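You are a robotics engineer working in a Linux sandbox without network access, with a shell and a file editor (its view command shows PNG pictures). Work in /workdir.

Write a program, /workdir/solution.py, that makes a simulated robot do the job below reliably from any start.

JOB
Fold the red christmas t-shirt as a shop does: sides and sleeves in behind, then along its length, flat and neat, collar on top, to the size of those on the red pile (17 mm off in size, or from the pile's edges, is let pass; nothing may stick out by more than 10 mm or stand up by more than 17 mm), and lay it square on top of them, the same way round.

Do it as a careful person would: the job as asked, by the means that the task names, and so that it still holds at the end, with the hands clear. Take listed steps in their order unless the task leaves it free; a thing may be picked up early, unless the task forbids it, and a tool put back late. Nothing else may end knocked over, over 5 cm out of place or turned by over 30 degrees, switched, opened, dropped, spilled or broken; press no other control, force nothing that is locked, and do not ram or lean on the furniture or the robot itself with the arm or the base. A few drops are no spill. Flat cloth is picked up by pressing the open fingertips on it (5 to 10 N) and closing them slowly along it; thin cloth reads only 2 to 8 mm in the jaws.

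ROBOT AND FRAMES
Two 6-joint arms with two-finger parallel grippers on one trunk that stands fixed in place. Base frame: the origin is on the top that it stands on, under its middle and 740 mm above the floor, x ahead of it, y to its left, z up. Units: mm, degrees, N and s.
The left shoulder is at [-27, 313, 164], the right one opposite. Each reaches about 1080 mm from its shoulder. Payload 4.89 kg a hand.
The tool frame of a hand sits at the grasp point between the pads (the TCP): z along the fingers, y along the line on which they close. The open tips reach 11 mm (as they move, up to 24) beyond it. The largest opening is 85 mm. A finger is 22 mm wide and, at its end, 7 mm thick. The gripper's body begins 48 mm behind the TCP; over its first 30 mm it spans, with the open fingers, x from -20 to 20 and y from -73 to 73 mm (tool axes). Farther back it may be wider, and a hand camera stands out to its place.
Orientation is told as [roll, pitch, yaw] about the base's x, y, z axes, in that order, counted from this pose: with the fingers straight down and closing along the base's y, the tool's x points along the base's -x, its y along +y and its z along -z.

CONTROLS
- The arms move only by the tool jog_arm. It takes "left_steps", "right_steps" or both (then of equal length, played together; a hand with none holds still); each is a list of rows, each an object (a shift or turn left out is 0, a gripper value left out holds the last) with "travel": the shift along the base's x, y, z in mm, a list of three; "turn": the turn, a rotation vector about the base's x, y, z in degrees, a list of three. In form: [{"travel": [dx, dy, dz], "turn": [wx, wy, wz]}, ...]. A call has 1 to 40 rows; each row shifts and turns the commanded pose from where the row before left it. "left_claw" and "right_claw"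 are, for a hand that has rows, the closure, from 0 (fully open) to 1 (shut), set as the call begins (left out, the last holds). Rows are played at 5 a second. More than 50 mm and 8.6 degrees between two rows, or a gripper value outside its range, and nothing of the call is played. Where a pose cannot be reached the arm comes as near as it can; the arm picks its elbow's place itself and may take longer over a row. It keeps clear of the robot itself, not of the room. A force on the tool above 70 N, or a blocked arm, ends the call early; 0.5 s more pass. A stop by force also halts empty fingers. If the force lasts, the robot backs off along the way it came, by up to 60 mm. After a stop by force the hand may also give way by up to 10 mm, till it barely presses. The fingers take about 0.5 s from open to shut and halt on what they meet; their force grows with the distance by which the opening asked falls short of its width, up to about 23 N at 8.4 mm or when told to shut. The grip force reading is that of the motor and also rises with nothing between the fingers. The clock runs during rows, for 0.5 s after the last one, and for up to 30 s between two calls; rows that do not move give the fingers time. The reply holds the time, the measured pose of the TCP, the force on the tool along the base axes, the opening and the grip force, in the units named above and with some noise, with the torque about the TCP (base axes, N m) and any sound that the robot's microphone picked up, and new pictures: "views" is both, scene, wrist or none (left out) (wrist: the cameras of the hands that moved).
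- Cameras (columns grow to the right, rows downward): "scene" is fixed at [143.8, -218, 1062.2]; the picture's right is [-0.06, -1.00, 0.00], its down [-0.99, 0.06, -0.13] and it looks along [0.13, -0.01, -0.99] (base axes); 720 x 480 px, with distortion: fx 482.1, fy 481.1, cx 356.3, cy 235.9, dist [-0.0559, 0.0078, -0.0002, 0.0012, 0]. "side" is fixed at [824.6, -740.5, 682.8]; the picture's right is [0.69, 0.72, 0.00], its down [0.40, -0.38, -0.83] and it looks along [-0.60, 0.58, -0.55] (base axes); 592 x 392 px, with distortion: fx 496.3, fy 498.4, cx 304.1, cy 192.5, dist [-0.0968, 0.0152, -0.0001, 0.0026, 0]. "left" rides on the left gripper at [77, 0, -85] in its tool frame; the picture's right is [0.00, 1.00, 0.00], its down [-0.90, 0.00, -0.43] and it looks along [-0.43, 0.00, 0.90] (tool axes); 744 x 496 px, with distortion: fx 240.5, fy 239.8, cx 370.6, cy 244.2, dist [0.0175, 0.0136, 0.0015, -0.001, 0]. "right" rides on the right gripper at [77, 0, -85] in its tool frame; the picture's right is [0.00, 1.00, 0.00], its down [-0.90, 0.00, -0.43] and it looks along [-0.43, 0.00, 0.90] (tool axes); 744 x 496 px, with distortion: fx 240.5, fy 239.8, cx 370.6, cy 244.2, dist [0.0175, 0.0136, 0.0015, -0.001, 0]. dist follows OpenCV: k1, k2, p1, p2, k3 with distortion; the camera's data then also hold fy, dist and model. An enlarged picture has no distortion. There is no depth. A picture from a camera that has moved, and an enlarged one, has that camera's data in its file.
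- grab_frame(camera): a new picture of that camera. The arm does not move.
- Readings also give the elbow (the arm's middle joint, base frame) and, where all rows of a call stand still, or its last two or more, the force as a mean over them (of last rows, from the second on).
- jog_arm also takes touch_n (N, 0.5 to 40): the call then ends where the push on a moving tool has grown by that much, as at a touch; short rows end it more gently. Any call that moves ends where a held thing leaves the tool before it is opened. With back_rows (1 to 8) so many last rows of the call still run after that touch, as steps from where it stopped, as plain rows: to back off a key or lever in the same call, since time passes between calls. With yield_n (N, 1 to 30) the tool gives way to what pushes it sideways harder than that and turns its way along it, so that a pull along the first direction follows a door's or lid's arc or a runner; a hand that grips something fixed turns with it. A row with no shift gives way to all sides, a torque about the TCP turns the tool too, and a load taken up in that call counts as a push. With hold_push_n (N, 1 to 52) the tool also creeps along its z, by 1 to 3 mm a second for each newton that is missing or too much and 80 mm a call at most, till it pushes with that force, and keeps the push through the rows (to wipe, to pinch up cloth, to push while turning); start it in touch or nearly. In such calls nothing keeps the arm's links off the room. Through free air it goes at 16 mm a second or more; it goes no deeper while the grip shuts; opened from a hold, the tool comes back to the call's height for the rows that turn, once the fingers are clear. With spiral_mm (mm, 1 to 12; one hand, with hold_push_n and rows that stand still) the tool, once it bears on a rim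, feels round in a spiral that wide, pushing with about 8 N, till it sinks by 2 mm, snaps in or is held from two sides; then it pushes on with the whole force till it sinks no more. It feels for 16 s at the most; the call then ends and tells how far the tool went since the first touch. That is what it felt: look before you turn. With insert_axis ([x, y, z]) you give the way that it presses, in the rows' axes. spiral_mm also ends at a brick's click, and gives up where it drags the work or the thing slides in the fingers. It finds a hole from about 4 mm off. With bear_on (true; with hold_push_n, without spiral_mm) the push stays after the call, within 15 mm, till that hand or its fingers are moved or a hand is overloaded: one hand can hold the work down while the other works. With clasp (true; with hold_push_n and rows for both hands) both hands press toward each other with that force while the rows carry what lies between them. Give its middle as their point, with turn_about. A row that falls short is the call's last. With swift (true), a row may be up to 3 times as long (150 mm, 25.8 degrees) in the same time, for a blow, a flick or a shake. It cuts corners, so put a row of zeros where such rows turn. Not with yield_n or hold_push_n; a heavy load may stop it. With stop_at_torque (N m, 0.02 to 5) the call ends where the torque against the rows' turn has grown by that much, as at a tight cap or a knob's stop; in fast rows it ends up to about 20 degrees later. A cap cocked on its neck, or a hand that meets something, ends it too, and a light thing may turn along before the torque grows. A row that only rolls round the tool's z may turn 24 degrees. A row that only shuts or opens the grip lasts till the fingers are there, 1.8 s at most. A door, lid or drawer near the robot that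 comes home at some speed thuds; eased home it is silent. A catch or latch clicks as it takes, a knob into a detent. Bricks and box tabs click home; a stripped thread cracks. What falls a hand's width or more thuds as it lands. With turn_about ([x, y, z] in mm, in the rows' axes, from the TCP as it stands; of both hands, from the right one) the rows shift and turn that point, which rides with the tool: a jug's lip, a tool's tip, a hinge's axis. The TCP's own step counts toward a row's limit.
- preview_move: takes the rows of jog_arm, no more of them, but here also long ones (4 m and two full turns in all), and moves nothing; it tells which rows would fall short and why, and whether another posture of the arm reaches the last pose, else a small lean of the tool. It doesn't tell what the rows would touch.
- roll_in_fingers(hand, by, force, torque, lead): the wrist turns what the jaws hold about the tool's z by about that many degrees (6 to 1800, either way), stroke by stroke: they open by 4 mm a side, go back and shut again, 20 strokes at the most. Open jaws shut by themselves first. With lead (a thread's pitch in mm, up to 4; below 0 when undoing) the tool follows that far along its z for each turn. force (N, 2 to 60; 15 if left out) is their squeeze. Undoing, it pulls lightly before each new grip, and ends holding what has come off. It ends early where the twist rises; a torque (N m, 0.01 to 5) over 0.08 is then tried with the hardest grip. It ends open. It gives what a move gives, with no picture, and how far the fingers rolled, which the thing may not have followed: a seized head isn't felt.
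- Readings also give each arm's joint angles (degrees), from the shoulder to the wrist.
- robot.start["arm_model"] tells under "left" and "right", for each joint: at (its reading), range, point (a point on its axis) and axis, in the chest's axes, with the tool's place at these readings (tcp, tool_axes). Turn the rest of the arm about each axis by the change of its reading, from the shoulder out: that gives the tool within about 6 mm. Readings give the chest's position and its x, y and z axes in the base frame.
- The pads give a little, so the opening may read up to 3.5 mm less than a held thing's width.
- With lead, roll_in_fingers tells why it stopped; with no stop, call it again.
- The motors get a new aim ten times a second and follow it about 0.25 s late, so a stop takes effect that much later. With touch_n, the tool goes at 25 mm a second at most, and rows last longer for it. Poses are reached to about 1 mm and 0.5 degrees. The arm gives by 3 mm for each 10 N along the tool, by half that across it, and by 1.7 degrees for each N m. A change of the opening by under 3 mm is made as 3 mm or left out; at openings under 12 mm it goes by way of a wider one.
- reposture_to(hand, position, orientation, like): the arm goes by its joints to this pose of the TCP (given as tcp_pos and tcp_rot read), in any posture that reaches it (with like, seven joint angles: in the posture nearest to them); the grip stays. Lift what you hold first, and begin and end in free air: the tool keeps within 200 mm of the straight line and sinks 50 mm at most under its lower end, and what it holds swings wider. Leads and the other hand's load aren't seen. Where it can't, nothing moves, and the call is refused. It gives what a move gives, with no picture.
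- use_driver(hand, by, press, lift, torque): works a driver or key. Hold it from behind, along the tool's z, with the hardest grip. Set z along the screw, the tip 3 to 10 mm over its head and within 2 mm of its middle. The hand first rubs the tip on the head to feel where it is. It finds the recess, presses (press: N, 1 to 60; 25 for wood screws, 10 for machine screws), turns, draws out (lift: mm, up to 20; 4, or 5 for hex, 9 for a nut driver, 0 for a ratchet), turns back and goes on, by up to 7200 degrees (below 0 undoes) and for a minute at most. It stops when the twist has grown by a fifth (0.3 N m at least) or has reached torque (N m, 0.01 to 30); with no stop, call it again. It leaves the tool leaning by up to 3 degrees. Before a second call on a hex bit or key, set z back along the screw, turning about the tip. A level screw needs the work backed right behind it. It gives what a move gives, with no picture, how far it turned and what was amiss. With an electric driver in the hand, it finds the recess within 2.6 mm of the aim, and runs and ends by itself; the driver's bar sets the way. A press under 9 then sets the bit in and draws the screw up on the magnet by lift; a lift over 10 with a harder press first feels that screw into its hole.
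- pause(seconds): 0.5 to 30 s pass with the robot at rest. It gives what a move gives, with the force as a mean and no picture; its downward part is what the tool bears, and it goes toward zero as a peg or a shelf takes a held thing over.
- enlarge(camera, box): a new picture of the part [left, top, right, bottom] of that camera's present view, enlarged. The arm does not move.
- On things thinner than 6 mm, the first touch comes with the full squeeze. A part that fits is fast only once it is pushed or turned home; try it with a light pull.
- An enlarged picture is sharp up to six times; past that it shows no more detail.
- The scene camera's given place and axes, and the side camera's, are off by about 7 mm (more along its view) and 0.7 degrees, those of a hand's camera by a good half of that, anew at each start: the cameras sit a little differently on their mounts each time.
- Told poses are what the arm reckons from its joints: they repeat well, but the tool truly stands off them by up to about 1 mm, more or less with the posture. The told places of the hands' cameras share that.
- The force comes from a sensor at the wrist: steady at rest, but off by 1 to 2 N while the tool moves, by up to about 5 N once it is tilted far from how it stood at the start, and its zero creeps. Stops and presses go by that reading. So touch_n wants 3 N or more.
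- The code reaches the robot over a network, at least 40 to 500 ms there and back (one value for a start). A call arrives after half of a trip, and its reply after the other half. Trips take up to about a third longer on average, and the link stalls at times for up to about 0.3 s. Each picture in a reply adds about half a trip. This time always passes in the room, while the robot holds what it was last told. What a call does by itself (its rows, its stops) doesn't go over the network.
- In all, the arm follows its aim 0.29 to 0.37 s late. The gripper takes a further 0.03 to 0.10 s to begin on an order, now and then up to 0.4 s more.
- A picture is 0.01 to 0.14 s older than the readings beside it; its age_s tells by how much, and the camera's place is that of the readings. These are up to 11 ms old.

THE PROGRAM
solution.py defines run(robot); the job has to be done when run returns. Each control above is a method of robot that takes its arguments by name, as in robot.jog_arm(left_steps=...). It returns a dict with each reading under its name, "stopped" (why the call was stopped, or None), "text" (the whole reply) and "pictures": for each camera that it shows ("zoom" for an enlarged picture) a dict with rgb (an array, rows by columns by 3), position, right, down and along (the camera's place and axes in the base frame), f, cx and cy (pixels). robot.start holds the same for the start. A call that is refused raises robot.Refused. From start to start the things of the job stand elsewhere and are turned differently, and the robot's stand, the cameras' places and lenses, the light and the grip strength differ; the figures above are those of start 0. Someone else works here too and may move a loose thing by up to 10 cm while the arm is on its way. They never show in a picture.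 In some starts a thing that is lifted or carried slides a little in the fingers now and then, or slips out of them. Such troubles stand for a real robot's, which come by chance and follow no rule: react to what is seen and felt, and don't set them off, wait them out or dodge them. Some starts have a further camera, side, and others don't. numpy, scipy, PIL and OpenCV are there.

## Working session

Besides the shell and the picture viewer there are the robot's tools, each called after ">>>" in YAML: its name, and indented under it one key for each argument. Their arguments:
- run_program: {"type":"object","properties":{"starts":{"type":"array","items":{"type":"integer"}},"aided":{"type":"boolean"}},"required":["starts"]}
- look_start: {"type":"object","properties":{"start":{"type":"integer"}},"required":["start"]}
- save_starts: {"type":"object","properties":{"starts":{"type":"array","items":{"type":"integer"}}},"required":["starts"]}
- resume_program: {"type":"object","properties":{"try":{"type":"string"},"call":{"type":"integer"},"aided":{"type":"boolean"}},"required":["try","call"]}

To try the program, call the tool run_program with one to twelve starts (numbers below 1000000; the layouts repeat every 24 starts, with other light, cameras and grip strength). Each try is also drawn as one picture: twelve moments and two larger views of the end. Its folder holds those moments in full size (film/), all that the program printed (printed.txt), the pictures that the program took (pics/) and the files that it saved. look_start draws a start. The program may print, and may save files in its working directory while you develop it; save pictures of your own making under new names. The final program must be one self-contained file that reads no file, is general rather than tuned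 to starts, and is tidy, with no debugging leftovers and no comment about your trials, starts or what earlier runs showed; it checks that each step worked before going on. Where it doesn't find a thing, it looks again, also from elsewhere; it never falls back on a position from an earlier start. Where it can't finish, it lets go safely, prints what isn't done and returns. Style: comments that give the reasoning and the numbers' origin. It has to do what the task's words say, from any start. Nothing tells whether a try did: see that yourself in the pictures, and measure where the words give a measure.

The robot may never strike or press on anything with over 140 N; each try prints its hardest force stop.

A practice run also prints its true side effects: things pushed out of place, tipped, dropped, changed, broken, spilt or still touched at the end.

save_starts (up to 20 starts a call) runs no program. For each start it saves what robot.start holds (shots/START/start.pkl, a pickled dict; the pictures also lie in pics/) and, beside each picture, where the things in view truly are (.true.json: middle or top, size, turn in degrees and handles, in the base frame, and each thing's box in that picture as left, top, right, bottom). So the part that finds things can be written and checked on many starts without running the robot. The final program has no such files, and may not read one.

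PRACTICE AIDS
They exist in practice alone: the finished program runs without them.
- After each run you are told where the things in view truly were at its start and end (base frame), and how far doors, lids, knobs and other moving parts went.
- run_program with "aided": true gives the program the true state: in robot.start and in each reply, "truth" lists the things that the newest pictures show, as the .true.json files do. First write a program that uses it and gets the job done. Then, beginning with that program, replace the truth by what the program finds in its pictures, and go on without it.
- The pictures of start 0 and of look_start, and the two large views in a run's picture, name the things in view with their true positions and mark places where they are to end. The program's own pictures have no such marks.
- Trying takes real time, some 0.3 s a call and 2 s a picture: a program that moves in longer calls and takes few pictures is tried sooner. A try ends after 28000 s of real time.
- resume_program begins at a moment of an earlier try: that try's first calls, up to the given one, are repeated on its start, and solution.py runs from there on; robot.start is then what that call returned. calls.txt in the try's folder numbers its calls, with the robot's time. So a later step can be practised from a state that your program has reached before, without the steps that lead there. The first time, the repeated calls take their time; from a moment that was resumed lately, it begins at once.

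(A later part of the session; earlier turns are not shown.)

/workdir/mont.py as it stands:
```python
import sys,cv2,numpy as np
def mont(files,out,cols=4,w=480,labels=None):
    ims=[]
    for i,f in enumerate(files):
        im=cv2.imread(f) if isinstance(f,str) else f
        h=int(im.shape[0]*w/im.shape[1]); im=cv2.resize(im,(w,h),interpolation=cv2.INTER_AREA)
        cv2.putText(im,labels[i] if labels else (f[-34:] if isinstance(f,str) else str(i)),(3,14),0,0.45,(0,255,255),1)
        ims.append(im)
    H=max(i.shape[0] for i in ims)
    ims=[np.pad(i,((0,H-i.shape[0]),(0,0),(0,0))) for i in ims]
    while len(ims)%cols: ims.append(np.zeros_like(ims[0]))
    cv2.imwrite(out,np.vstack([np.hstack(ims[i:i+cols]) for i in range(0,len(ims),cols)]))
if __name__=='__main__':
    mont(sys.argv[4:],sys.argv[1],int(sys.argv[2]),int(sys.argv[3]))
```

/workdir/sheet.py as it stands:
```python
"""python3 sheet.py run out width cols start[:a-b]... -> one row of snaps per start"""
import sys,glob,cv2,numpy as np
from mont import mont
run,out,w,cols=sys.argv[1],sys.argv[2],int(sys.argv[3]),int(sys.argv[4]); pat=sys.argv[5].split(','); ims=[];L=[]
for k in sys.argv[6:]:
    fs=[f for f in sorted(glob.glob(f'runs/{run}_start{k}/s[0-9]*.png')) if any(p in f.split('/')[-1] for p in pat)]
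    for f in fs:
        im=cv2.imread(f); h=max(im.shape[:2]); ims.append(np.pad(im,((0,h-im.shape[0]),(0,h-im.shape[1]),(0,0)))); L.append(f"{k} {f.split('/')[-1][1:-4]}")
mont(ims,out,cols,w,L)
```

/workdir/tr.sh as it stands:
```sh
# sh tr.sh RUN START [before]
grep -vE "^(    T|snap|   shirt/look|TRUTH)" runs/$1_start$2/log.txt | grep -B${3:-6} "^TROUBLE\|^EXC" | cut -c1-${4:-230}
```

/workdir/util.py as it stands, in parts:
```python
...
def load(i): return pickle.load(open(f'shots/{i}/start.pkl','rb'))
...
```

View /workdir/v/m.png

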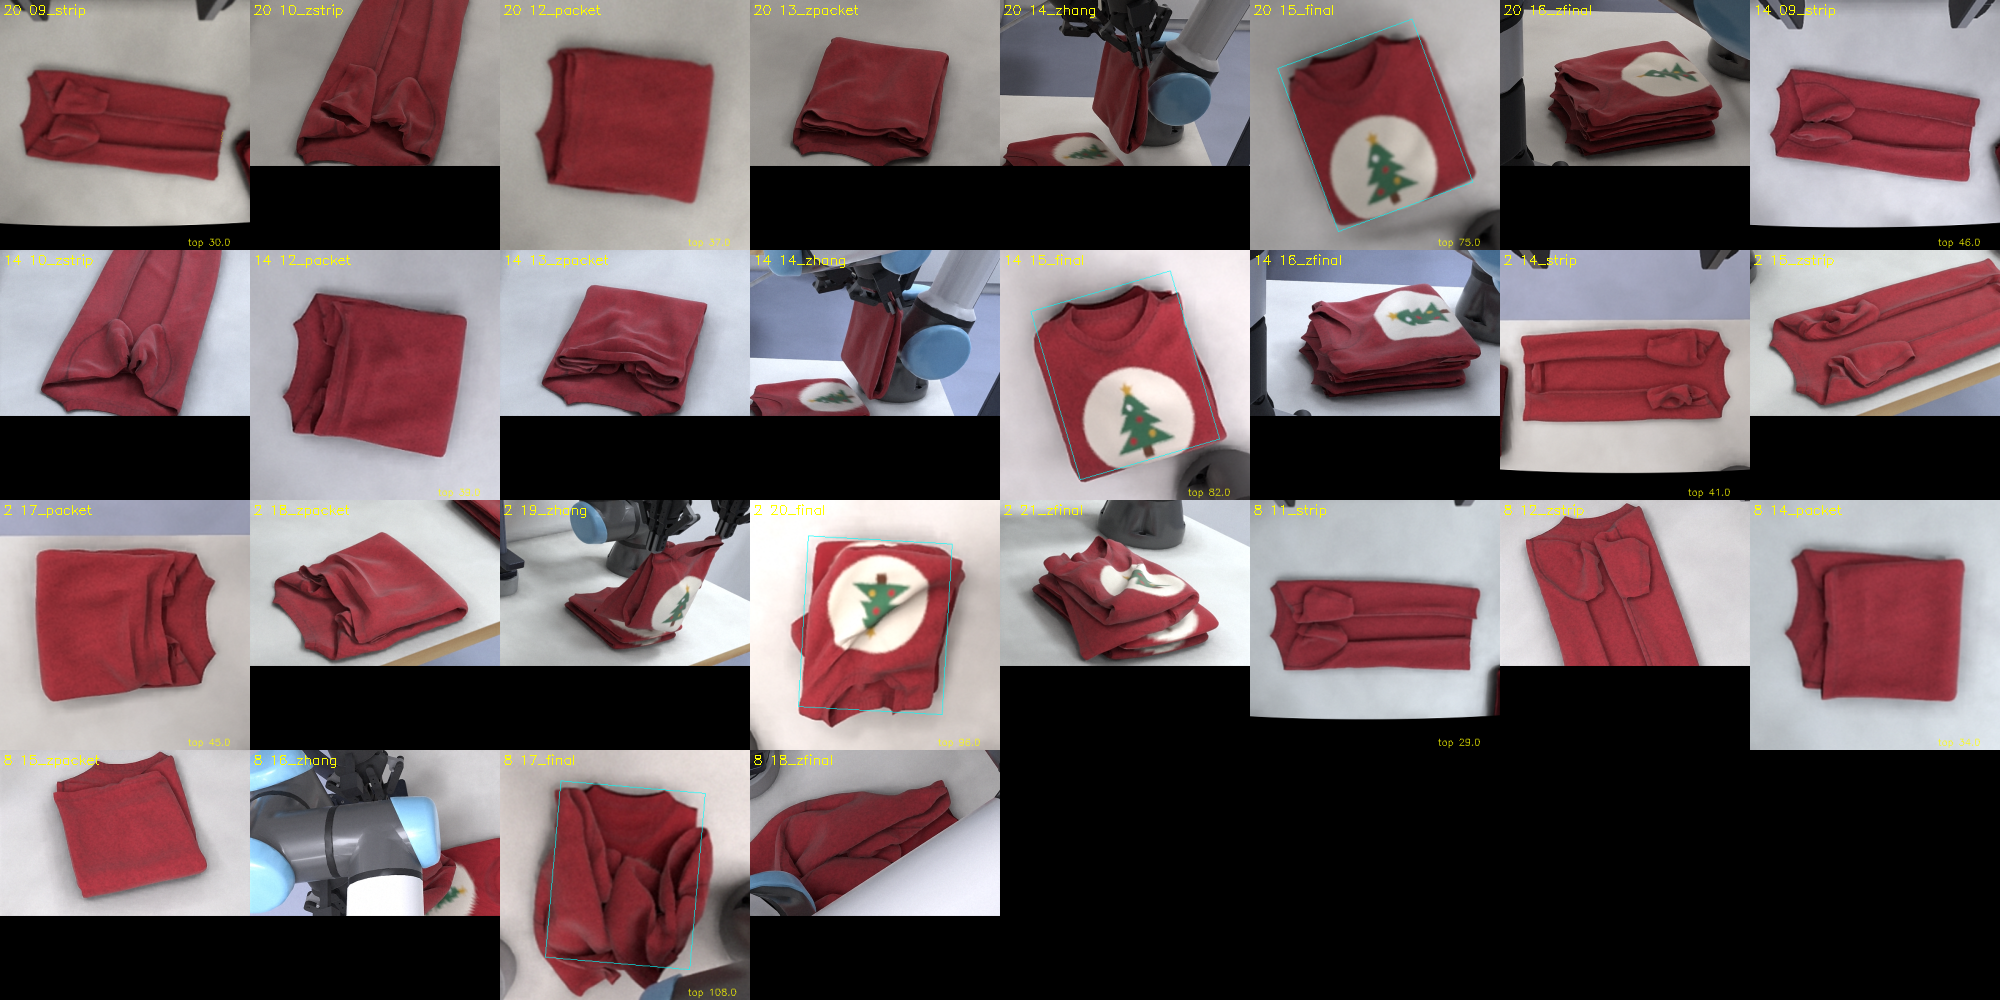

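```bash
cd /workdir && head -30 runs/020_start17/log.txt | grep -v "^    T" | cut -c1-330; sh tr.sh 020 17 3 230; sh tr.sh 020 22 4 200; grep -h "^hem\|^layouts" runs/020_start{1,19}/log.txt; head -12 runs/020_start17/printed.txt; ls runs/019_start8 | head -30
```

```text
   __init__/look 4.8 | [306,231,386,90,10,15] F[0,-1,0] 85.1/0 | [380,-462,260,0,-1,0] F[0,1,0] 85.1/0
   __init__/look 9.2 | [380,462,260,90,1,0] F[-1,-1,1] 85.1/0 | [307,-233,385,-90,10,-15] F[-1,-1,0] 85.1/0
end 612.0 0.0
   calibrate/look 13.4 | [240,-18,320,90,0,15] F[1,0,0] 85.1/0 | [380,-462,260,-90,0,0] F[0,0,0] 85.1/0
   calibrate/look 17.6 | [274,-226,220,0,15,0] F[-1,0,0] 85.1/0 | [380,-462,260,-90,0,0] F[-1,0,0] 85.1/0
   calibrate/look 19.9 | [274,-26,220,0,15,0] F[1,-1,1] 85.1/0 | [380,-462,260,-90,0,0] F[0,0,0] 85.1/0
   calibrate/look 24.0 | [240,-233,320,-90,0,-15] F[-1,0,0] 85.1/0 | [380,-462,260,-90,0,0] F[0,0,0] 85.1/0
   calibrate/look 29.2 | [392,461,260,-90,2,0] F[0,-1,1] 85.1/0 | [304,-245,323,-90,12,-16] F[-1,0,0] 85.1/0
   calibrate/look 33.7 | [380,462,260,-90,0,0] F[0,0,1] 85.1/0 | [280,-224,220,0,16,0] F[1,1,0] 85.1/0
   calibrate/look 36.0 | [380,462,260,-90,0,0] F[0,0,1] 85.1/0 | [274,-26,220,0,15,0] F[0,0,0] 85.1/0
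   calibrate/look 40.2 | [380,462,260,-90,0,0] F[0,-1,1] 85.1/0 | [240,-18,320,90,0,15] F[0,0,0] 85.1/0
calib 3 [67, -206, 62, -0, -1, -3, 0, 0, -0, -4, 3, 4, -0, -0, -0] [0.07, -0.08, -0.07, 0.03, -0.12, 0.09]
   measure_pile/look 44.7 | [380,462,260,-90,0,0] F[1,0,0] 85.1/0 | [241,-186,301,0,20,3] F[0,0,-1] 85.1/0
pile [115.8, -217.2] -86.7 [173.4, 212.5] 61.8 [55.9, -220] [-0.6, -60]
snap 1 pile top 73.0
choice 4.3 [1, 0] 6
layouts [324, -96.5] [324, -96.5] [0.18, 0.98]
   shirt/look 50.5 | [376,110,380,0,15,0] F[0,0,0] 85.1/0 | [380,-462,260,0,1,1] F[0,0,-1] 85.1/0
   lay_by_tail/pinch 180.2 | [380,375,260,90,0,0] F[0,-1,0] 3.0/34 | [328,78,0,-6,0,0] F[0,2,8] 1.1/33
   lay_by_tail/follow 182.7 | [400,282,380,90,0,0] F[0,0,-1] 3.0/33 | [400,-101,380,-90,0,0] F[0,0,0] 0.0/25
    ! ['stopped in row 9 (right hand): the held thing left the tool; the commanded pose is now the measured one']
TROUBLE a move ended early: stopped in row 9 (right hand): the held thing left the tool; the commanded pose is now the measured one ['lay_by_tail:1181', 'follow:478', 'move:369', 'play:357']
--
choice 0.66 [0, 1] 4
   pinch/press 239.7 | [395,285,-1,-43,0,0] F[0,0,0] 35.5/0 | [181,-97,-1,-43,0,0] F[1,0,4] 38.1/0
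    ! ['stopped in row 17 (right hand): the force on the tool passed its limit at 70 N (the readings are from after the stop); the commanded pose is now the measured one']
TROUBLE a move ended early: stopped in row 17 (right hand): the force on the tool passed its limit at 70 N (the readings are from after the stop); the commanded pose is now the measured one ['lay_by_sleeves:1199', 'pinch:456', 'pr
--
    ! ['the right upper arm leant on something, up to 6 N']
   lay_by_hem/follow 331.1 | [294,397,440,-11,14,-28] F[0,-1,-1] 0.0/24 | [532,362,440,-11,-12,-35] F[0,0,0] 3.0/33
    ! ['the right upper arm leant on something, up to 6 N', 'stopped in row 3 (left hand): the held thing left the tool; the commanded pose is now the measured one']
TROUBLE a move ended early: stopped in row 3 (left hand): the held thing left the tool; the commanded pose is now the measured one ['lay_by_hem:1299', 'follow:478', 'move:369', 'play:357']
   pinch/press 280.4 | [210,-110,-1,-4,-6,1] F[-1,0,7] 24.5/0 | [351,-123,0,176,5,-1] F[-1,0,6] 25.5/1
   lay_by_hem/pinch 287.2 | [210,-110,0,-4,-6,1] F[-1,3,8] 3.2/4 | [351,-123,0,176,5,-1] F[1,2,7] 2.5/22
   lay_by_hem/follow 289.6 | [354,408,440,-10,4,-24] F[-1,0,0] 0.0/18 | [473,383,440,170,-5,-36] F[1,0,0] 2.5/22
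    ! ['stopped in row 3 (left hand): the held thing left the tool; the commanded pose is now the measured one']
TROUBLE a move ended early: stopped in row 3 (left hand): the held thing left the tool; the commanded pose is now the measured one ['lay_by_hem:1299', 'follow:478', 'move:369', 'play:357']
layouts [273.5, 31.2] [273.5, 31.2] [0.21, -0.98]
hem 102.9 -77.1 0 [1, 0] [273.5, 31.2] [0.21, -0.98]
hem -5.1 -5.1 0 [0, 1] [273.5, 31.2] [0.21, -0.98]
hem 0.17 -179.8 1000 [1, 0] [273.5, 31.2] [0.21, -0.98]
layouts [273.5, 93.9] [273.5, 93.9] [0.21, -0.98]
hem 106.9 -73.1 0 [1, 0] [273.5, 93.9] [0.21, -0.98]
hem -3.9 -3.9 0 [0, 1] [273.5, 93.9] [0.21, -0.98]
hem 105.6 -74.4 0 [1, 0] [273.5, 93.9] [0.21, -0.98]
hem -6.1 -6.1 0 [0, 1] [273.5, 93.9] [0.21, -0.98]
hem 1.86 -178.1 1000 [1, 0] [273.5, 93.9] [0.21, -0.98]
Trying again: a move ended early: stopped in row 9 (right hand): the held thing left the tool; the commanded pose is now the measured one
Trying again: a move ended early: stopped in row 17 (right hand): the force on the tool passed its limit at 70 N (the readings are from after the stop); the commanded pose is now the measured one
Trying again: a move ended early: stopped in row 3 (left hand): the held thing left the tool; the commanded pose is now the measured one
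calls.txt
film
film.png
log.txt
pics
printed.txt
s01_pile.png
s02_shirt.png
s03_tail.png
s04_shirt.png
s05_tail.png
s06_shirt.png
s07_shirt.png
s08_shirt.png
s09_shirt.png
s10_half.png
s11_strip.png
s12_zstrip.png
s13_pile.png
s14_packet.png
s15_zpacket.png
s16_zhang.png
s17_final.png
s18_zfinal.png
solution.py
table.pkl
```

View /workdir/runs/020_start17/film.png

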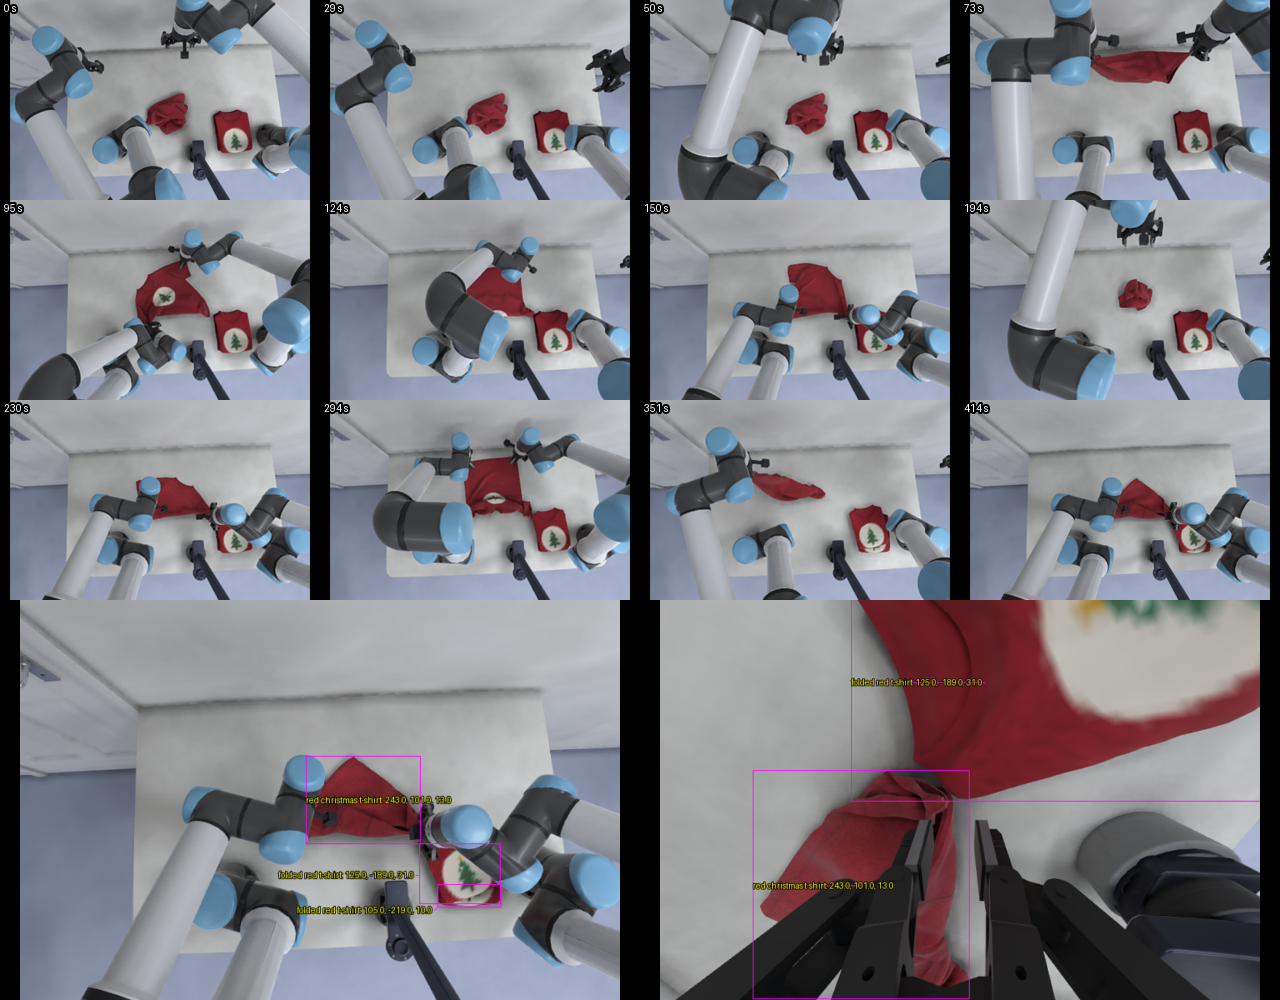

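```bash
cd /workdir && grep -H "^calib" runs/0{19,20}_start*/log.txt | sed 's/runs.//; s/.log.txt:calib//' | cut -c1-110; grep -B1 -H "leant" runs/0{19,20}_start*/log.txt | sed 's/runs.//; s/.log.txt//' | cut -c1-200 | head -40
```

```text
019_start0 6 [181, 243, 39, -1, 2, -3, -0, 0, 0, -0, 0, 4, -0, 0, -0] [-0.01, 0.34, 0.08, -0.05, -0.17, -0.03,
019_start1 8 [247, 207, 32, -0, 2, -2, -0, 0, -1, 1, 0, 3, 0, -0, 0] [0.05, -0.16, 0.14, -0.27, 0, 0.54, -0.25
019_start13 8 [122, -193, 35, -1, 1, 2, -0, 0, 0, 1, 3, -0, -0, 0, 0] [0.2, 0.2, -0.34, 0.02, -0.11, 0.02, 0.3
019_start14 4 [196, -288, 37, -1, 1, 0, -0, -0, -0, 2, -1, 0, 0, 0, -0] [-0.02, 0.04, -0, -0.06, 0.02, 0.04, 0
019_start19 8 [353, 215, 37, -2, 1, 5, 0, -0, 0, 2, -0, -4, -0, 0, -0] [0.01, -0.02, -0.29, 0.04, 0.07, 0.12, 
019_start2 8 [320, 172, 37, -2, 3, -0, -0, -0, 0, 1, 2, 1, -0, -0, -0] [-0.04, -0.37, 0.08, 0.03, -0.29, 0.25,
019_start20 8 [209, -243, 34, 1, 1, -1, -0, 0, 0, 2, 0, 3, -0, 0, -0] [0.16, -0.01, -0.25, 0.12, -0.1, -0.01, 
019_start23 8 [209, -102, 37, -2, -1, 2, 0, 0, -0, 3, 0, -2, -0, 0, 0] [0.03, -0.15, -0.48, 0.22, 0.06, 0.09, 
019_start4 8 [268, 166, 31, 2, -1, -9, 0, 0, 0, 0, 1, 4, -0, -0, -0] [-0.59, -0.3, 0.4, -0, -0.23, 0.07, 0.39,
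019_start7 8 [269, 127, 34, -1, 1, -1, -0, -0, 0, 0, 1, 0, -0, -0, -0] [-0.28, 0.11, 0.22, 0.06, 0.05, -0.38, 
019_start8 7 [88, -202, 40, -0, -1, 3, 0, 0, -0, -1, 2, -1, -0, -0, 0] [-0.12, 0.07, -0.14, 0.07, 0.36, -0.22,
019_start9 5 [77, -227, 30, 3, 1, 2, -0, -0, 1, 0, 1, -2, 0, 0, -0] [-0.01, 0.27, 0.1, -0.16, 0.05, 0.34, -0.1
020_start0 6 [181, 243, 39, -1, 2, -3, -0, 0, 0, -0, 0, 4, -0, 0, -0] [0.03, 0.31, 0.06, -0.02, -0.16, -0.02, 
020_start1 8 [247, 206, 32, -1, 2, -2, -0, 0, -1, 1, 1, 3, 0, -0, 0] [0.15, -0.22, 0.13, -0.22, -0.04, 0.54, -
020_start10 5 [66, -228, 36, 1, 0, -7, 0, 0, 0, -0, -0, 6, -0, -0, 0] [0.21, 0.07, -0.1, -0.04, 0.04, 0.17, 0.
020_start12 8 [332, 278, 37, 3, -0, 0, 0, 0, 0, 4, -2, 0, -0, 0, -0] [0.18, -0.1, -0.04, 0.07, -0.16, 0.05, 0.
020_start13 8 [122, -193, 35, -1, 2, 2, -0, 0, -0, 1, 3, -0, -0, 0, -0] [0.26, 0.01, -0.34, 0.02, 0.02, 0.07, 
020_start15 7 [74, -208, 33, -1, -0, 6, -0, 0, -0, 1, 2, -6, -0, -0, 0] [-0.16, 0.07, -0.13, 0.09, 0.36, -0.22
020_start17 3 [67, -206, 62, -0, -1, -3, 0, 0, -0, -4, 3, 4, -0, -0, -0] [0.07, -0.08, -0.07, 0.03, -0.12, 0.0
020_start19 8 [353, 214, 38, -1, 0, 5, -0, -0, 0, 1, 0, -5, -0, 0, -0] [-0.28, -0.13, -0.16, 0.22, 0.33, -0.14
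020_start22 7 [71, -209, 41, -1, -3, 0, 0, -0, -0, -3, 3, 0, -0, -0, 1] [-0.12, 0.03, -0.06, -0.05, 0.16, -0.0
020_start3 8 [205, 227, 36, 1, -0, -0, 0, 0, 0, -0, 0, 2, -0, 0, -0] [0.35, 0.36, -0.18, 0.01, 0.05, -0.05, -0
020_start8 7 [87, -202, 40, 0, -1, 3, 0, -0, -0, -0, 1, -0, -0, -0, 0] [-0.26, 0.17, -0.2, -0.09, 0.75, -0.08,
020_start9 5 [77, -226, 31, 3, 1, 3, -0, -0, 1, 1, 2, -3, 0, 0, 0] [-0.03, 0.3, 0.11, -0.18, 0.06, 0.49, -0.14
020_start17-   pinch/press 323.6 | [198,-73,-1,-36,1,0] F[-1,-3,9] 30.0/2 | [456,-111,-1,14,-1,0] F[-1,-1,7] 25.5/0
020_start17:    ! ['the right upper arm leant on something, up to 10 N']
--
020_start17-   lay_by_hem/pinch 329.8 | [198,-73,0,-36,1,0] F[3,3,11] 18.9/24 | [456,-111,0,14,-1,0] F[0,2,7] 5.9/5
020_start17:    ! ['the right upper arm leant on something, up to 6 N']
--
020_start17-   lay_by_hem/follow 331.1 | [294,397,440,-11,14,-28] F[0,-1,-1] 0.0/24 | [532,362,440,-11,-12,-35] F[0,0,0] 3.0/33
020_start17:    ! ['the right upper arm leant on something, up to 6 N', 'stopped in row 3 (left hand): the held thing left the tool; the commanded pose is now the measured one']
```

```bash
cd /workdir && diff <(sed -n '/def lay_on_pile/,/^# ---/p' runs/019_start8/solution.py) <(sed -n '/def lay_on_pile/,/^# ---/p' solution.py) | head -60; grep -A8 "^P=" runs/019_start8/solution.py | head -8; for s in 8 20 14 2; do sed -n '/^packet/,$p' runs/019_start$s/log.txt | grep -v "^    T\|^snap" | grep "packet\|pinch \|follow" | head -4 | cut -c1-175; done
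```

```text
1c1
<     def lay_on_pile(self, frame):
---
>     def lay_on_pile(self, frame, deeper):
4c4
<         table, arms, pile, gap = self.table, self.arms, self.table.pile, P["pgap"]
---
>         table, arms, pile, gap = self.table, self.arms, self.table.pile, P["pgap"] + 2 * deeper
10c10,11
<         columns = np.array([-1, 1]) * (box.size[0] / 2 - P["pin"])
---
>         sides = np.array([-1, 1])
>         columns = sides * (box.size[0] / 2 - P["pin"])
16,18c17,20
<         rows = spans[:, 1] - P["pbite"]
<         grasps = frame(columns, rows)
<         hang = rows.mean() - gap / 2
---
>         rows = spans[:, 1] + P["pout"] - gap / 2
>         held = rows - gap / 2
>         grasps = frame(columns, held)
>         hang = held.mean()
23,25c25,27
<         way = [both(grasps, 0, yaw, give=PINCHING)]
<         way += [both(frame(columns, rows - back), z, yaw, give=give)
<                 for back, z, give in ((20, 60, HOLDING), (90, 180, ALOFT), (rows.mean() - 60, high, ALOFT))]
---
>         way = [both(frame(columns, rows), 0, yaw, P["pol"] * frame.axis, PINCHING)]
>         way += [both(frame(columns, held - back), z, yaw, give=give)
>                 for back, z, give in ((10, 60, HOLDING), (70, 170, ALOFT), (hang - 60, high, ALOFT))]
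27,30c29,32
<         held = rows - gap / 2
<         way += [both(goal(-columns - np.array([-1, 1]) * P["pspread"] / 2, held - hang + w), table.top + z, yaw + turn, lean * P["plean"] * pile.axis, ALOFT if z > 80 else HOLDING)
<                 for w, z, lean in ((-P["drag"], hang + 45, 0), (-P["drag"], hang - 5, 0), (0.25 * hang, 0.8 * hang, 0.3),
<                                    (0.7 * hang, 0.42 * hang, 0.7), (hang + P["over"], P["endz"], 1))]
---
>         way += [both(goal(-columns - sides * P["pspread"] / 2, held - hang + w), table.top + z, yaw + turn, give=ALOFT if z > 80 else HOLDING)
>                 for w, z in ((-P["drag"], hang + 45), (-P["drag"], hang - 5), (0.25 * hang, 0.8 * hang),
>                              (0.7 * hang, 0.42 * hang), (hang + P["over"], P["endz"]))]
>         arms.loaded = True
32,35c34,39
<         arms.pinch(choice, 4)
<         if P["zoom2"]:  # DEV
<             arms.follow(choice.way[1:2], step=35); side_zoom(arms, "lift", (*arms.poses[:, :2].mean(0), 40), 130)  # DEV
<         arms.follow(choice.way[1:6], step=35, rest=2)
---
>         arms.loaded = False
>         arms.pinch(choice, frame.axis, 4, True)
>         arms.loaded = True
>         arms.follow(choice.way[1:4], step=35, rest=2)
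>         wrists(arms, "lift")  # DEV
>         arms.follow(choice.way[4:6], step=35, rest=2)
37,40c41,42
<         if P["zoom2"]:  # DEV
<             for k in (7, 8): arms.follow(choice.way[k - 1:k + 1], step=25); side_zoom(arms, "lay", (*pile.origin, 90), 170)  # DEV
<         arms.follow(choice.way[9 if P["zoom2"] else 6:], step=25)
<         if P["zoom2"]: side_zoom(arms, "laid", (*pile.origin, 60), 170)  # DEV
---
>         arms.follow(choice.way[6:], step=25)
>         arms.loaded = False
P=dict(lays=9,attempts=2,tmax=330,tbite=7,tgap=32,tilt=100,lean=25,hemwipe=45,zoom=0,zoom2=0,stop='',loose=45,
 cuffw=362.,hu=178,sgap=30.,sbite=11,g0=11,g1=8,sspread=6,back0=-5,back1=-5,sup=75,slean=0,sz=9,sstep=25,swipe=35,srel=30,width=2,second=0,xc=345,slidegap=0,sliderow=232.,slidemore=5,roll=6,
 lgap=34.,lbite=12,lcol=68.,lover=-7,lz=20,lwipe=50,lrel=30,lspread=5,
 pgap=54,pin=16,pbite=18,drag=10,over=12,endz=12,pwipe=55,plean=0,prel=30,pspread=5)
VARS={2:dict(sliderow=310.),19:dict(sliderow=310.),13:dict(sliderow=310.)}
P.update(VARS.get(START,{}))
RESUME={}

packet [200.6, 235] [[1, 207], [0, 233]] [93, 94, 94, 95, 95, 99] [99, 96, 98, 99, 100, 100]
   lay_on_pile/pinch 302.3 | [435,294,4,-4,14,-2] F[0,-1,10] 5.4/6 | [265,279,4,-4,1,0] F[1,1,10] 4.4/8
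   lay_on_pile/follow 309.3 | [41,-110,260,86,-5,29] F[0,0,0] 5.1/4 | [1,-281,260,85,-8,29] F[0,-2,0] 1.7/35
   lay_on_pile/follow 313.9 | [237,-128,52,85,-13,19] F[-2,-1,3] 6.1/7 | [197,-298,52,85,25,26] F[-3,-1,3] 1.7/35
packet [191.8, 229.4] [[4, 211], [2, 221]] [95, 93, 92, 95, 95, 96] [94, 96, 95, 94, 95, 96]
   lay_on_pile/pinch 261.1 | [469,272,2,-8,8,-1] F[0,1,11] 8.4/18 | [309,284,4,-8,-7,1] F[0,0,8] 6.8/11
   lay_on_pile/follow 268.7 | [125,-187,250,102,16,10] F[-1,1,-1] 6.4/14 | [173,-345,250,110,41,21] F[0,2,0] 6.4/9
   lay_on_pile/follow 272.7 | [306,-120,46,110,5,3] F[-6,-1,10] 7.2/15 | [354,-278,46,110,10,6] F[-6,-1,13] 8.0/13
packet [193.6, 232.7] [[2, 215], [3, 216]] [96, 96, 95, 93, 91, 95] [96, 95, 94, 95, 97, 96]
   lay_on_pile/pinch 302.7 | [477,261,3,-10,7,-1] F[2,2,7] 8.5/9 | [317,287,4,-10,-7,1] F[-2,0,9] 6.8/23
   lay_on_pile/follow 311.5 | [108,-226,253,101,25,30] F[0,-2,-1] 7.2/5 | [155,-386,253,110,43,42] F[-1,2,0] 5.6/20
   lay_on_pile/follow 317.1 | [293,-171,49,106,9,9] F[-3,-1,4] 8.8/10 | [339,-331,49,106,14,13] F[-7,-2,12] 6.5/22
packet [206.9, 242.8] [[3, 223], [7, 218]] [101, 102, 100, 100, 101, 101] [97, 101, 98, 95, 88, 87]
   lay_on_pile/pinch 345.9 | [419,-284,4,1,10,1] F[-2,-1,4] 3.2/22 | [244,-283,4,1,14,1] F[1,-1,7] 7.2/12
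   lay_on_pile/follow 351.7 | [400,257,257,87,8,-2] F[-1,-1,-1] 2.9/21 | [394,77,257,87,3,2] F[0,0,0] 4.7/22
   lay_on_pile/follow 355.6 | [203,269,49,87,18,-9] F[1,-1,4] 2.9/22 | [198,89,49,87,0,0] F[3,0,5] 5.0/22
```

```bash
cd /workdir && python3 mont.py v/m.png 5 400 runs/019_start{20,14,2,8}/s*_packet.png runs/020_start{15,0,8,13,9,10}/s*_packet.png
```

```text
(no output)
```

View /workdir/v/m.png

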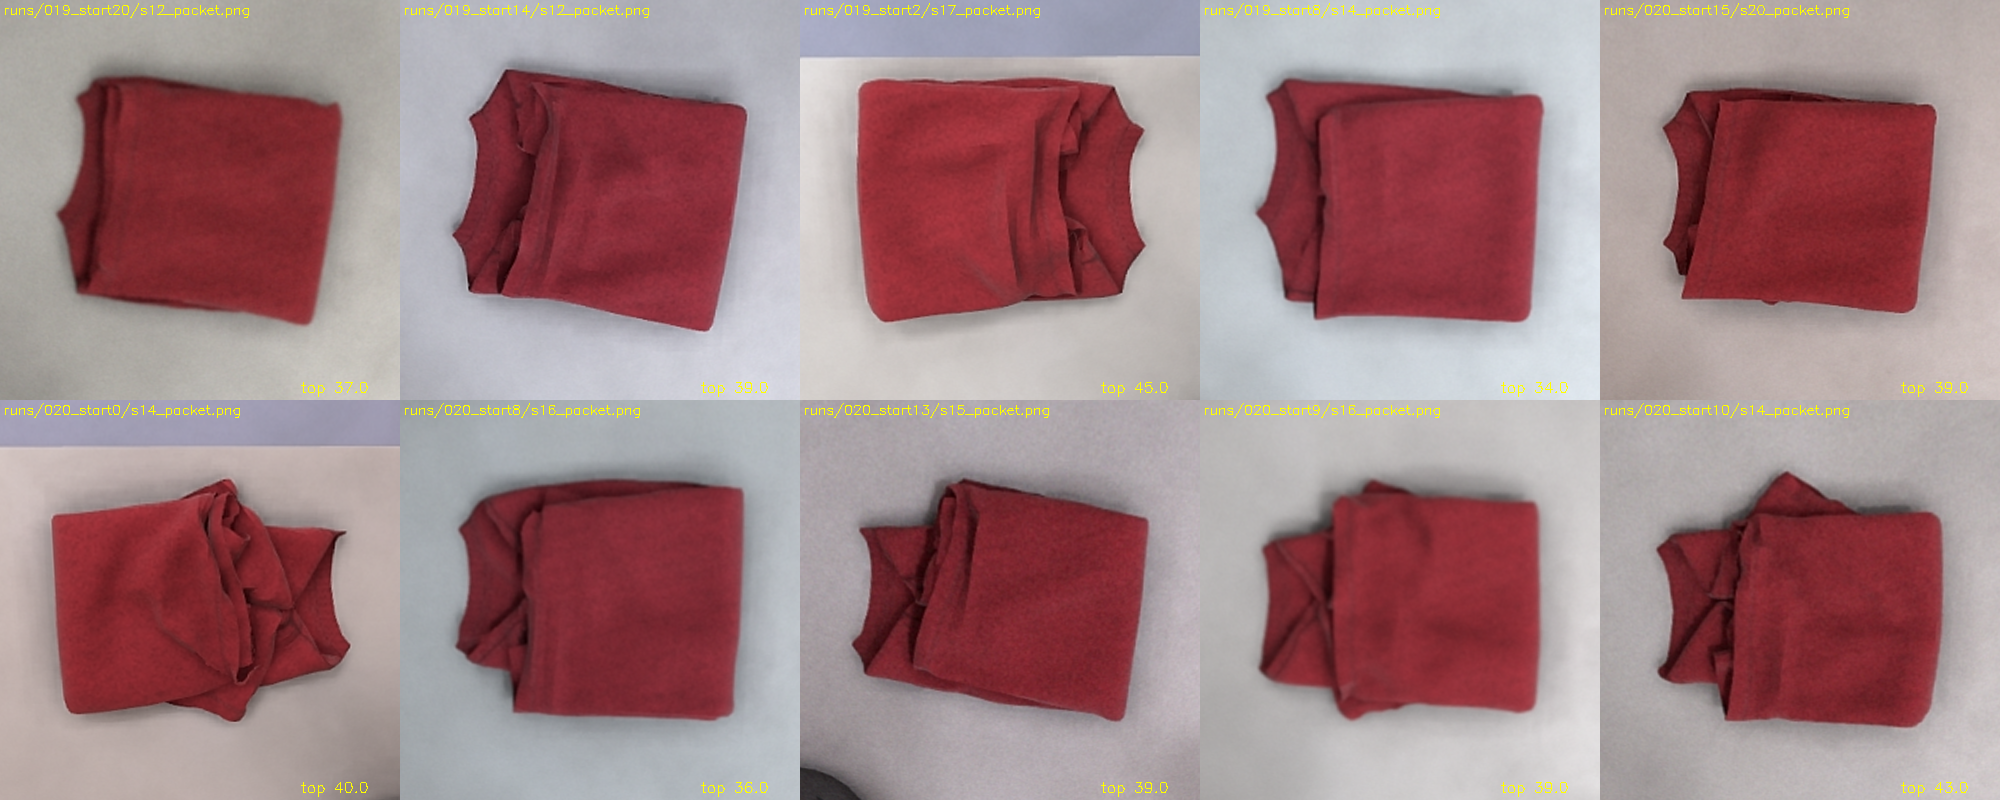

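```bash
cd /workdir && for s in 0 1 2 4 7 8 9 13 14 19 20 23; do echo "== $s"; grep -E "^(side|half|strip|outline|slide)|fold_side/pinch" runs/019_start$s/log.txt | cut -c1-190; done | grep -v "^outline"; grep -h "^pile" runs/020_start{3,10,12,15,17,22}/log.txt | cut -c1-60
```

```text
== 0
side 1 86.2 [149, 178] [0, 0] [271.4, 72] -73.7
side 1 86.2 [149, 178] [0, 0] [271.5, 72.1] -73.7
== 1
== 2
side 1 85.2 [148, 178] [0, 0] [277.1, 51.7] -74.9
   fold_side/pinch 259.1 | [207,-341,3,-76,24,-13] F[-2,-1,8] 2.5/22 | [147,8,1,-71,-10,-18] F[0,-2,6] 2.2/22
half [16, -4.1] -1.95 [99, 100, 101, 102, 101, 100, 99, 98, 95, 93, 93, 92, 89]
slide 1 [63.5, 120.2] [81.1, 73.3]
half [-2.9, 0.5] 1.2 [97, 98, 99, 99, 98, 97, 98, 98, 95, 95, 96, 93, 91]
side -1 84.8 [147.5, 178] [102.7, 95.1] [344.9, 41.7] -89.7
   fold_side/pinch 295.4 | [390,33,0,-88,0,0] F[-2,0,7] 2.5/22 | [430,-318,0,-88,0,0] F[0,-1,6] 3.2/3
strip [198.5, 447.7] [89, 91, 93, 95, 96, 97, 98, 98, 98, 97, 97, 96, 94] [93, 95, 96, 97, 98, 98, 99, 98, 97, 97, 98, 99, 99] (-0, 430.0) (0.58, 431.1)
== 4
== 7
slide -1 [6, 20] [130, 55.5]
half [0.19, 0.24] -0.52 [163, 162, 160, 160, 160, 161, 161, 161, 214, 233, 241, 210, 147]
side 1 84.6 [152.7, 178] [0, 0] [275.4, -4.1] -75.2
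   fold_side/pinch 527.6 | [141,-49,-1,-76,0,-1] F[1,2,5] 2.5/24 | [203,-396,3,106,27,-20] F[-3,0,16] 0.0/20
== 8
side -1 92.0 [154.3, 178] [0, 0] [313.1, -74.5] 80.2
   fold_side/pinch 233.5 | [207,310,8,81,5,-27] F[1,-2,8] 3.7/12 | [173,-42,1,81,0,1] F[1,1,6] 2.4/34
half [-1.5, 2.6] -0.22 [91, 93, 96, 97, 98, 98, 100, 102, 102, 103, 105, 107, 107]
side 1 84.8 [147.2, 178] [29.1, -20.3] [343.4, -82.5] 83.4
   fold_side/pinch 251.8 | [552,248,1,80,0,0] F[-1,0,7] 4.1/13 | [461,-93,0,80,0,0] F[-2,1,9] 2.4/35
strip [192, 446.1] [0, 95, 95, 93, 92, 89, 87, 90, 90, 92, 93, 96, 95] [78, 82, 85, 88, 90, 92, 93, 94, 94, 96, 96, 96, 95] (21, 421.6) (2.1, 445.0)
== 9
side -1 85.6 [147.8, 178] [0, 0] [310.2, -108.7] 81.2
   fold_side/pinch 237.9 | [197,274,5,-98,3,-23] F[-1,1,7] 2.3/9 | [176,-79,0,82,0,1] F[1,0,8] 3.2/38
half [1.9, 2.7] 0.27 [68, 73, 76, 77, 78, 80, 80, 80, 80, 80, 80, 79, 78]
slide -1 [16.1, 20] [55.3, 60]
half [-4, 1.7] -0.34 [71, 78, 81, 81, 82, 83, 84, 84, 83, 81, 80, 78, 75]
side 1 101.6 [146.9, 178] [43.1, 5.5] [340.8, -116.9] 88.1
   fold_side/pinch 267.7 | [521,224,1,82,-6,-3] F[-2,0,6] 1.6/37 | [444,-121,0,82,0,0] F[-1,0,6] 2.3/38
strip [205.4, 436.7] [83, 90, 93, 96, 97, 99, 101, 101, 102, 102, 103, 102, 101] [97, 99, 99, 99, 99, 99, 98, 95, 93, 93, 103, 90, 84] (-0, 424.4) (5.4, 420.6)
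== 13
slide 1 [18, 60] [130, 81.4]
half [-7.7, -5.8] 0.98 [155, 160, 160, 159, 158, 158, 157, 156, 174, 185, 194, 200, 135]
side -1 84.6 [145.9, 178] [0, 0] [312.7, -13.3] 77.3
   fold_side/pinch 354.6 | [226,376,5,-102,18,18] F[-1,0,7] 1.6/0 | [183,25,0,-102,1,1] F[0,0,8] 2.4/34
== 14
side -1 91.8 [150.7, 178] [0, 0] [319, -105] 79.0
   fold_side/pinch 225.3 | [221,281,4,80,3,-18] F[0,3,8] 3.2/27 | [184,-70,0,80,0,1] F[1,-1,10] 2.3/26
half [-1.9, 3.1] 0.69 [92, 93, 93, 94, 93, 92, 91, 91, 90, 89, 88, 87, 89]
side 1 92.7 [147.7, 178] [22.9, -28] [343.3, -112.6] 82.1
   fold_side/pinch 245.1 | [560,216,0,80,-1,0] F[-1,-1,8] 4.3/11 | [467,-125,0,80,0,0] F[-2,0,9] 2.9/27
strip [192.7, 437.9] [92, 93, 95, 96, 96, 96, 95, 95, 95, 95, 95, 95, 96] [89, 90, 92, 93, 93, 93, 93, 94, 93, 94, 96, 96, 95] (-0, 423.2) (0.53, 421.4)
== 19
side 1 85.9 [149.9, 178] [0, 0] [257.1, 95.5] -73.6
   fold_side/pinch 177.2 | [126,48,0,106,1,-1] F[1,0,6] 2.0/37 | [196,-298,5,-74,3,28] F[1,-1,7] 1.2/0
side 1 85.9 [145.3, 178] [0, 0] [254.5, 97.5] -70.7
== 20
side -1 91.2 [148.5, 178] [0, 0] [327, -75.7] 80.0
   fold_side/pinch 193.2 | [223,309,5,80,6,-22] F[-3,2,15] 3.2/29 | [193,-43,0,80,0,1] F[2,-1,8] 2.4/29
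half [-3.6, 1.7] 0.62 [98, 97, 97, 98, 100, 100, 100, 100, 98, 98, 99, 99, 98]
side 1 83.9 [146.9, 178] [13.1, -33.6] [343.3, -80.1] 81.4
   fold_side/pinch 212.0 | [565,250,-1,81,-1,-1] F[0,0,7] 3.2/5 | [477,-92,0,81,0,0] F[-2,1,7] 2.4/30
strip [195.9, 439.9] [89, 88, 87, 89, 92, 91, 91, 91, 92, 95, 97, 98, 96] [94, 94, 95, 97, 98, 98, 97, 97, 97, 96, 97, 98, 95] (3.4, 425.2) (-0, 437.3)
== 23
side -1 92.1 [152.1, 178] [0, 0] [312.9, 31.2] 79.0
side -1 92.1 [151.6, 178] [0, 0] [314.5, 31.9] 79.0
   fold_side/pinch 279.9 | [216,418,6,-101,18,26] F[0,2,6] 0.0/32 | [178,67,0,79,0,0] F[2,-1,7] 2.3/40
pile [155, 199.6] -242.7 [180.8, 216.7] 35.8 [205.6, 226.5] 
pile [121.2, -199.8] -62.7 [181, 220.5] 36.3 [66.3, -228.1] 
pile [121.3, -200] -62.7 [181.4, 220.4] 36.3 [66.8, -227.9] 
pile [280, 290.1] 75.7 [180.7, 215.9] 36.5 [332.6, 278.1] [1
pile [133.1, -197] -80.7 [180.8, 221.7] 32.7 [75.6, -207] [0
pile [132.9, -198] -81.3 [180.8, 221] 32.7 [74.9, -208] [1.1
pile [115.8, -217.2] -86.7 [173.4, 212.5] 61.8 [55.9, -220] 
pile [130, -223.4] -104.6 [182.3, 221.3] 41.4 [72.3, -209.5]
```

```bash
cd /workdir && python3 sheet.py 019 v/m.png 330 6 half,_strip 0 1 2 7 8 13 14 19 20 23
```

```text
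(no output)
```

View /workdir/v/m.png

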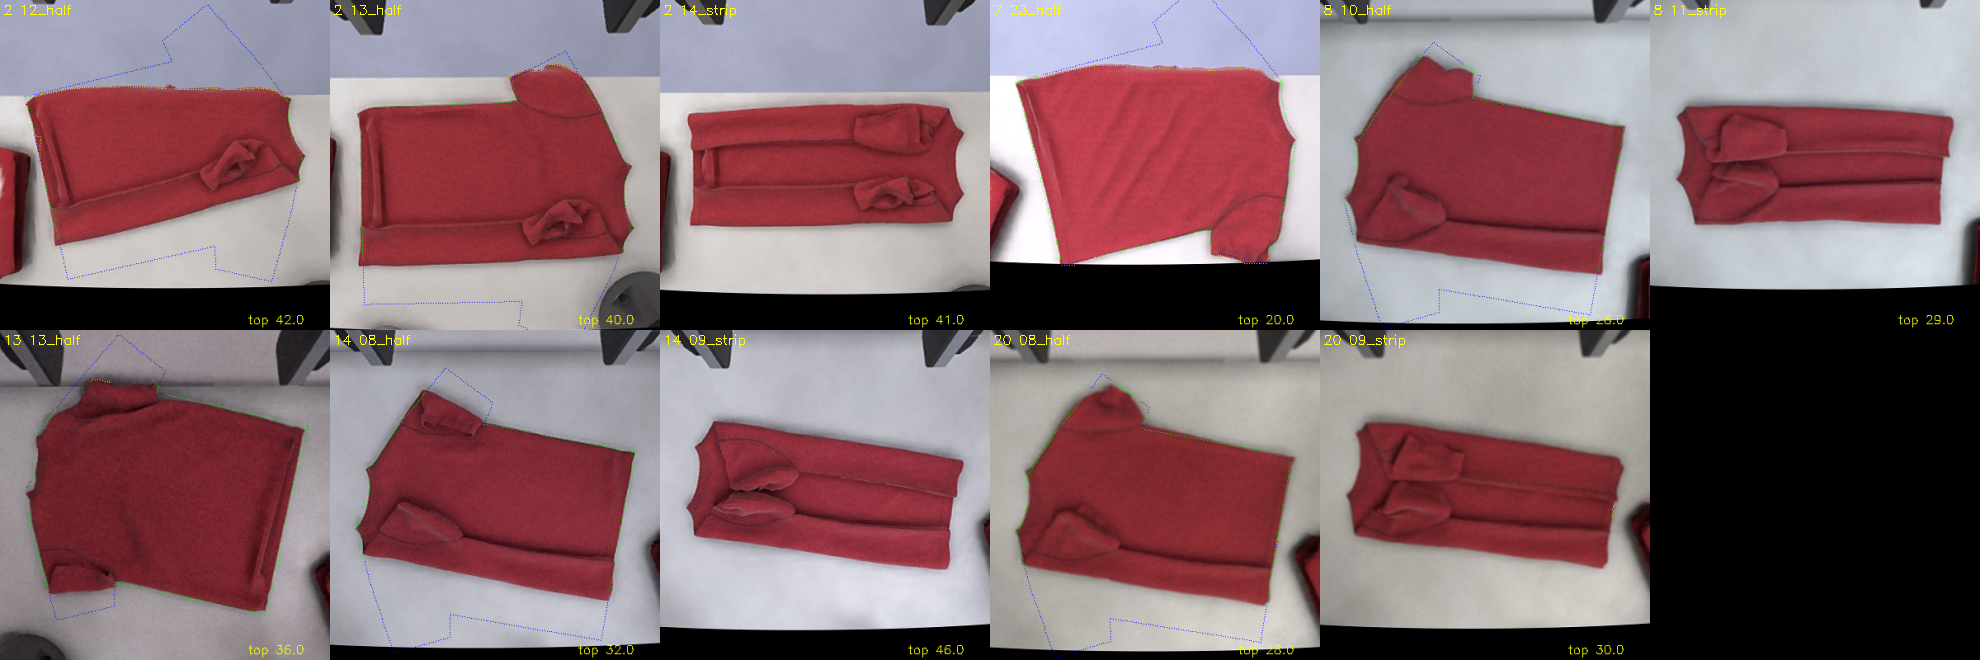

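```bash
cd /workdir && ls runs/020_start17/pics | head -14; python3 mont.py v/m.png 4 480 $(ls runs/020_start17/pics/*.png | grep -E "left|right" | sed -n 3,14p); python3 -c "
import pickle;d=pickle.load(open('shots/0/start.pkl','rb'))
for j in d['arm_model']['right']['joints'] if isinstance(d['arm_model']['right'],dict) and 'joints' in d['arm_model']['right'] else [d['arm_model']['right']]: print(str(j)[:900])"
```

```text
000_left.json
000_left.png
000_right.json
000_right.png
000_scene.json
000_scene.png
000_side.json
000_side.png
005_left.json
005_left.png
009_right.json
009_right.png
013_left.json
013_left.png
{'at': [-40.31, -2.75, 0.0, 96.96, 94.24, 89.93, -40.27], 'range': [[-170.0, 170.0], [-95.0, 112.0], [0.0, 0.0], [2.0, 164.0], [-66.0, 273.0], [-170.0, 170.0], [-175.0, 175.0]], 'point': [[60.0, -420.0, 0.0], [149.3, -314.8, 0.0], [149.3, -314.8, 0.0], [49.0, -401.5, 424.5], [347.1, -654.4, 395.8], [429.2, -557.5, 395.8], [505.6, -622.1, 295.8]], 'axis': [[0.0, 0.0, 1.0], [0.6469, 0.7626, 0.0], [0.0, 0.0, 0.0], [0.6469, 0.7626, 0.0], [-0.6469, -0.7626, 0.0], [-0.7626, 0.6469, -0.0005], [0.0011, 0.0006, -1.0]], 'slides': [False, False, False, False, False, False, False], 'tcp': [505.8, -622.1, 153.8], 'tool_axes': [[-1.0, 0.0006, -0.0011], [0.0006, 1.0, 0.0006], [0.0011, 0.0006, -1.0]]}
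```

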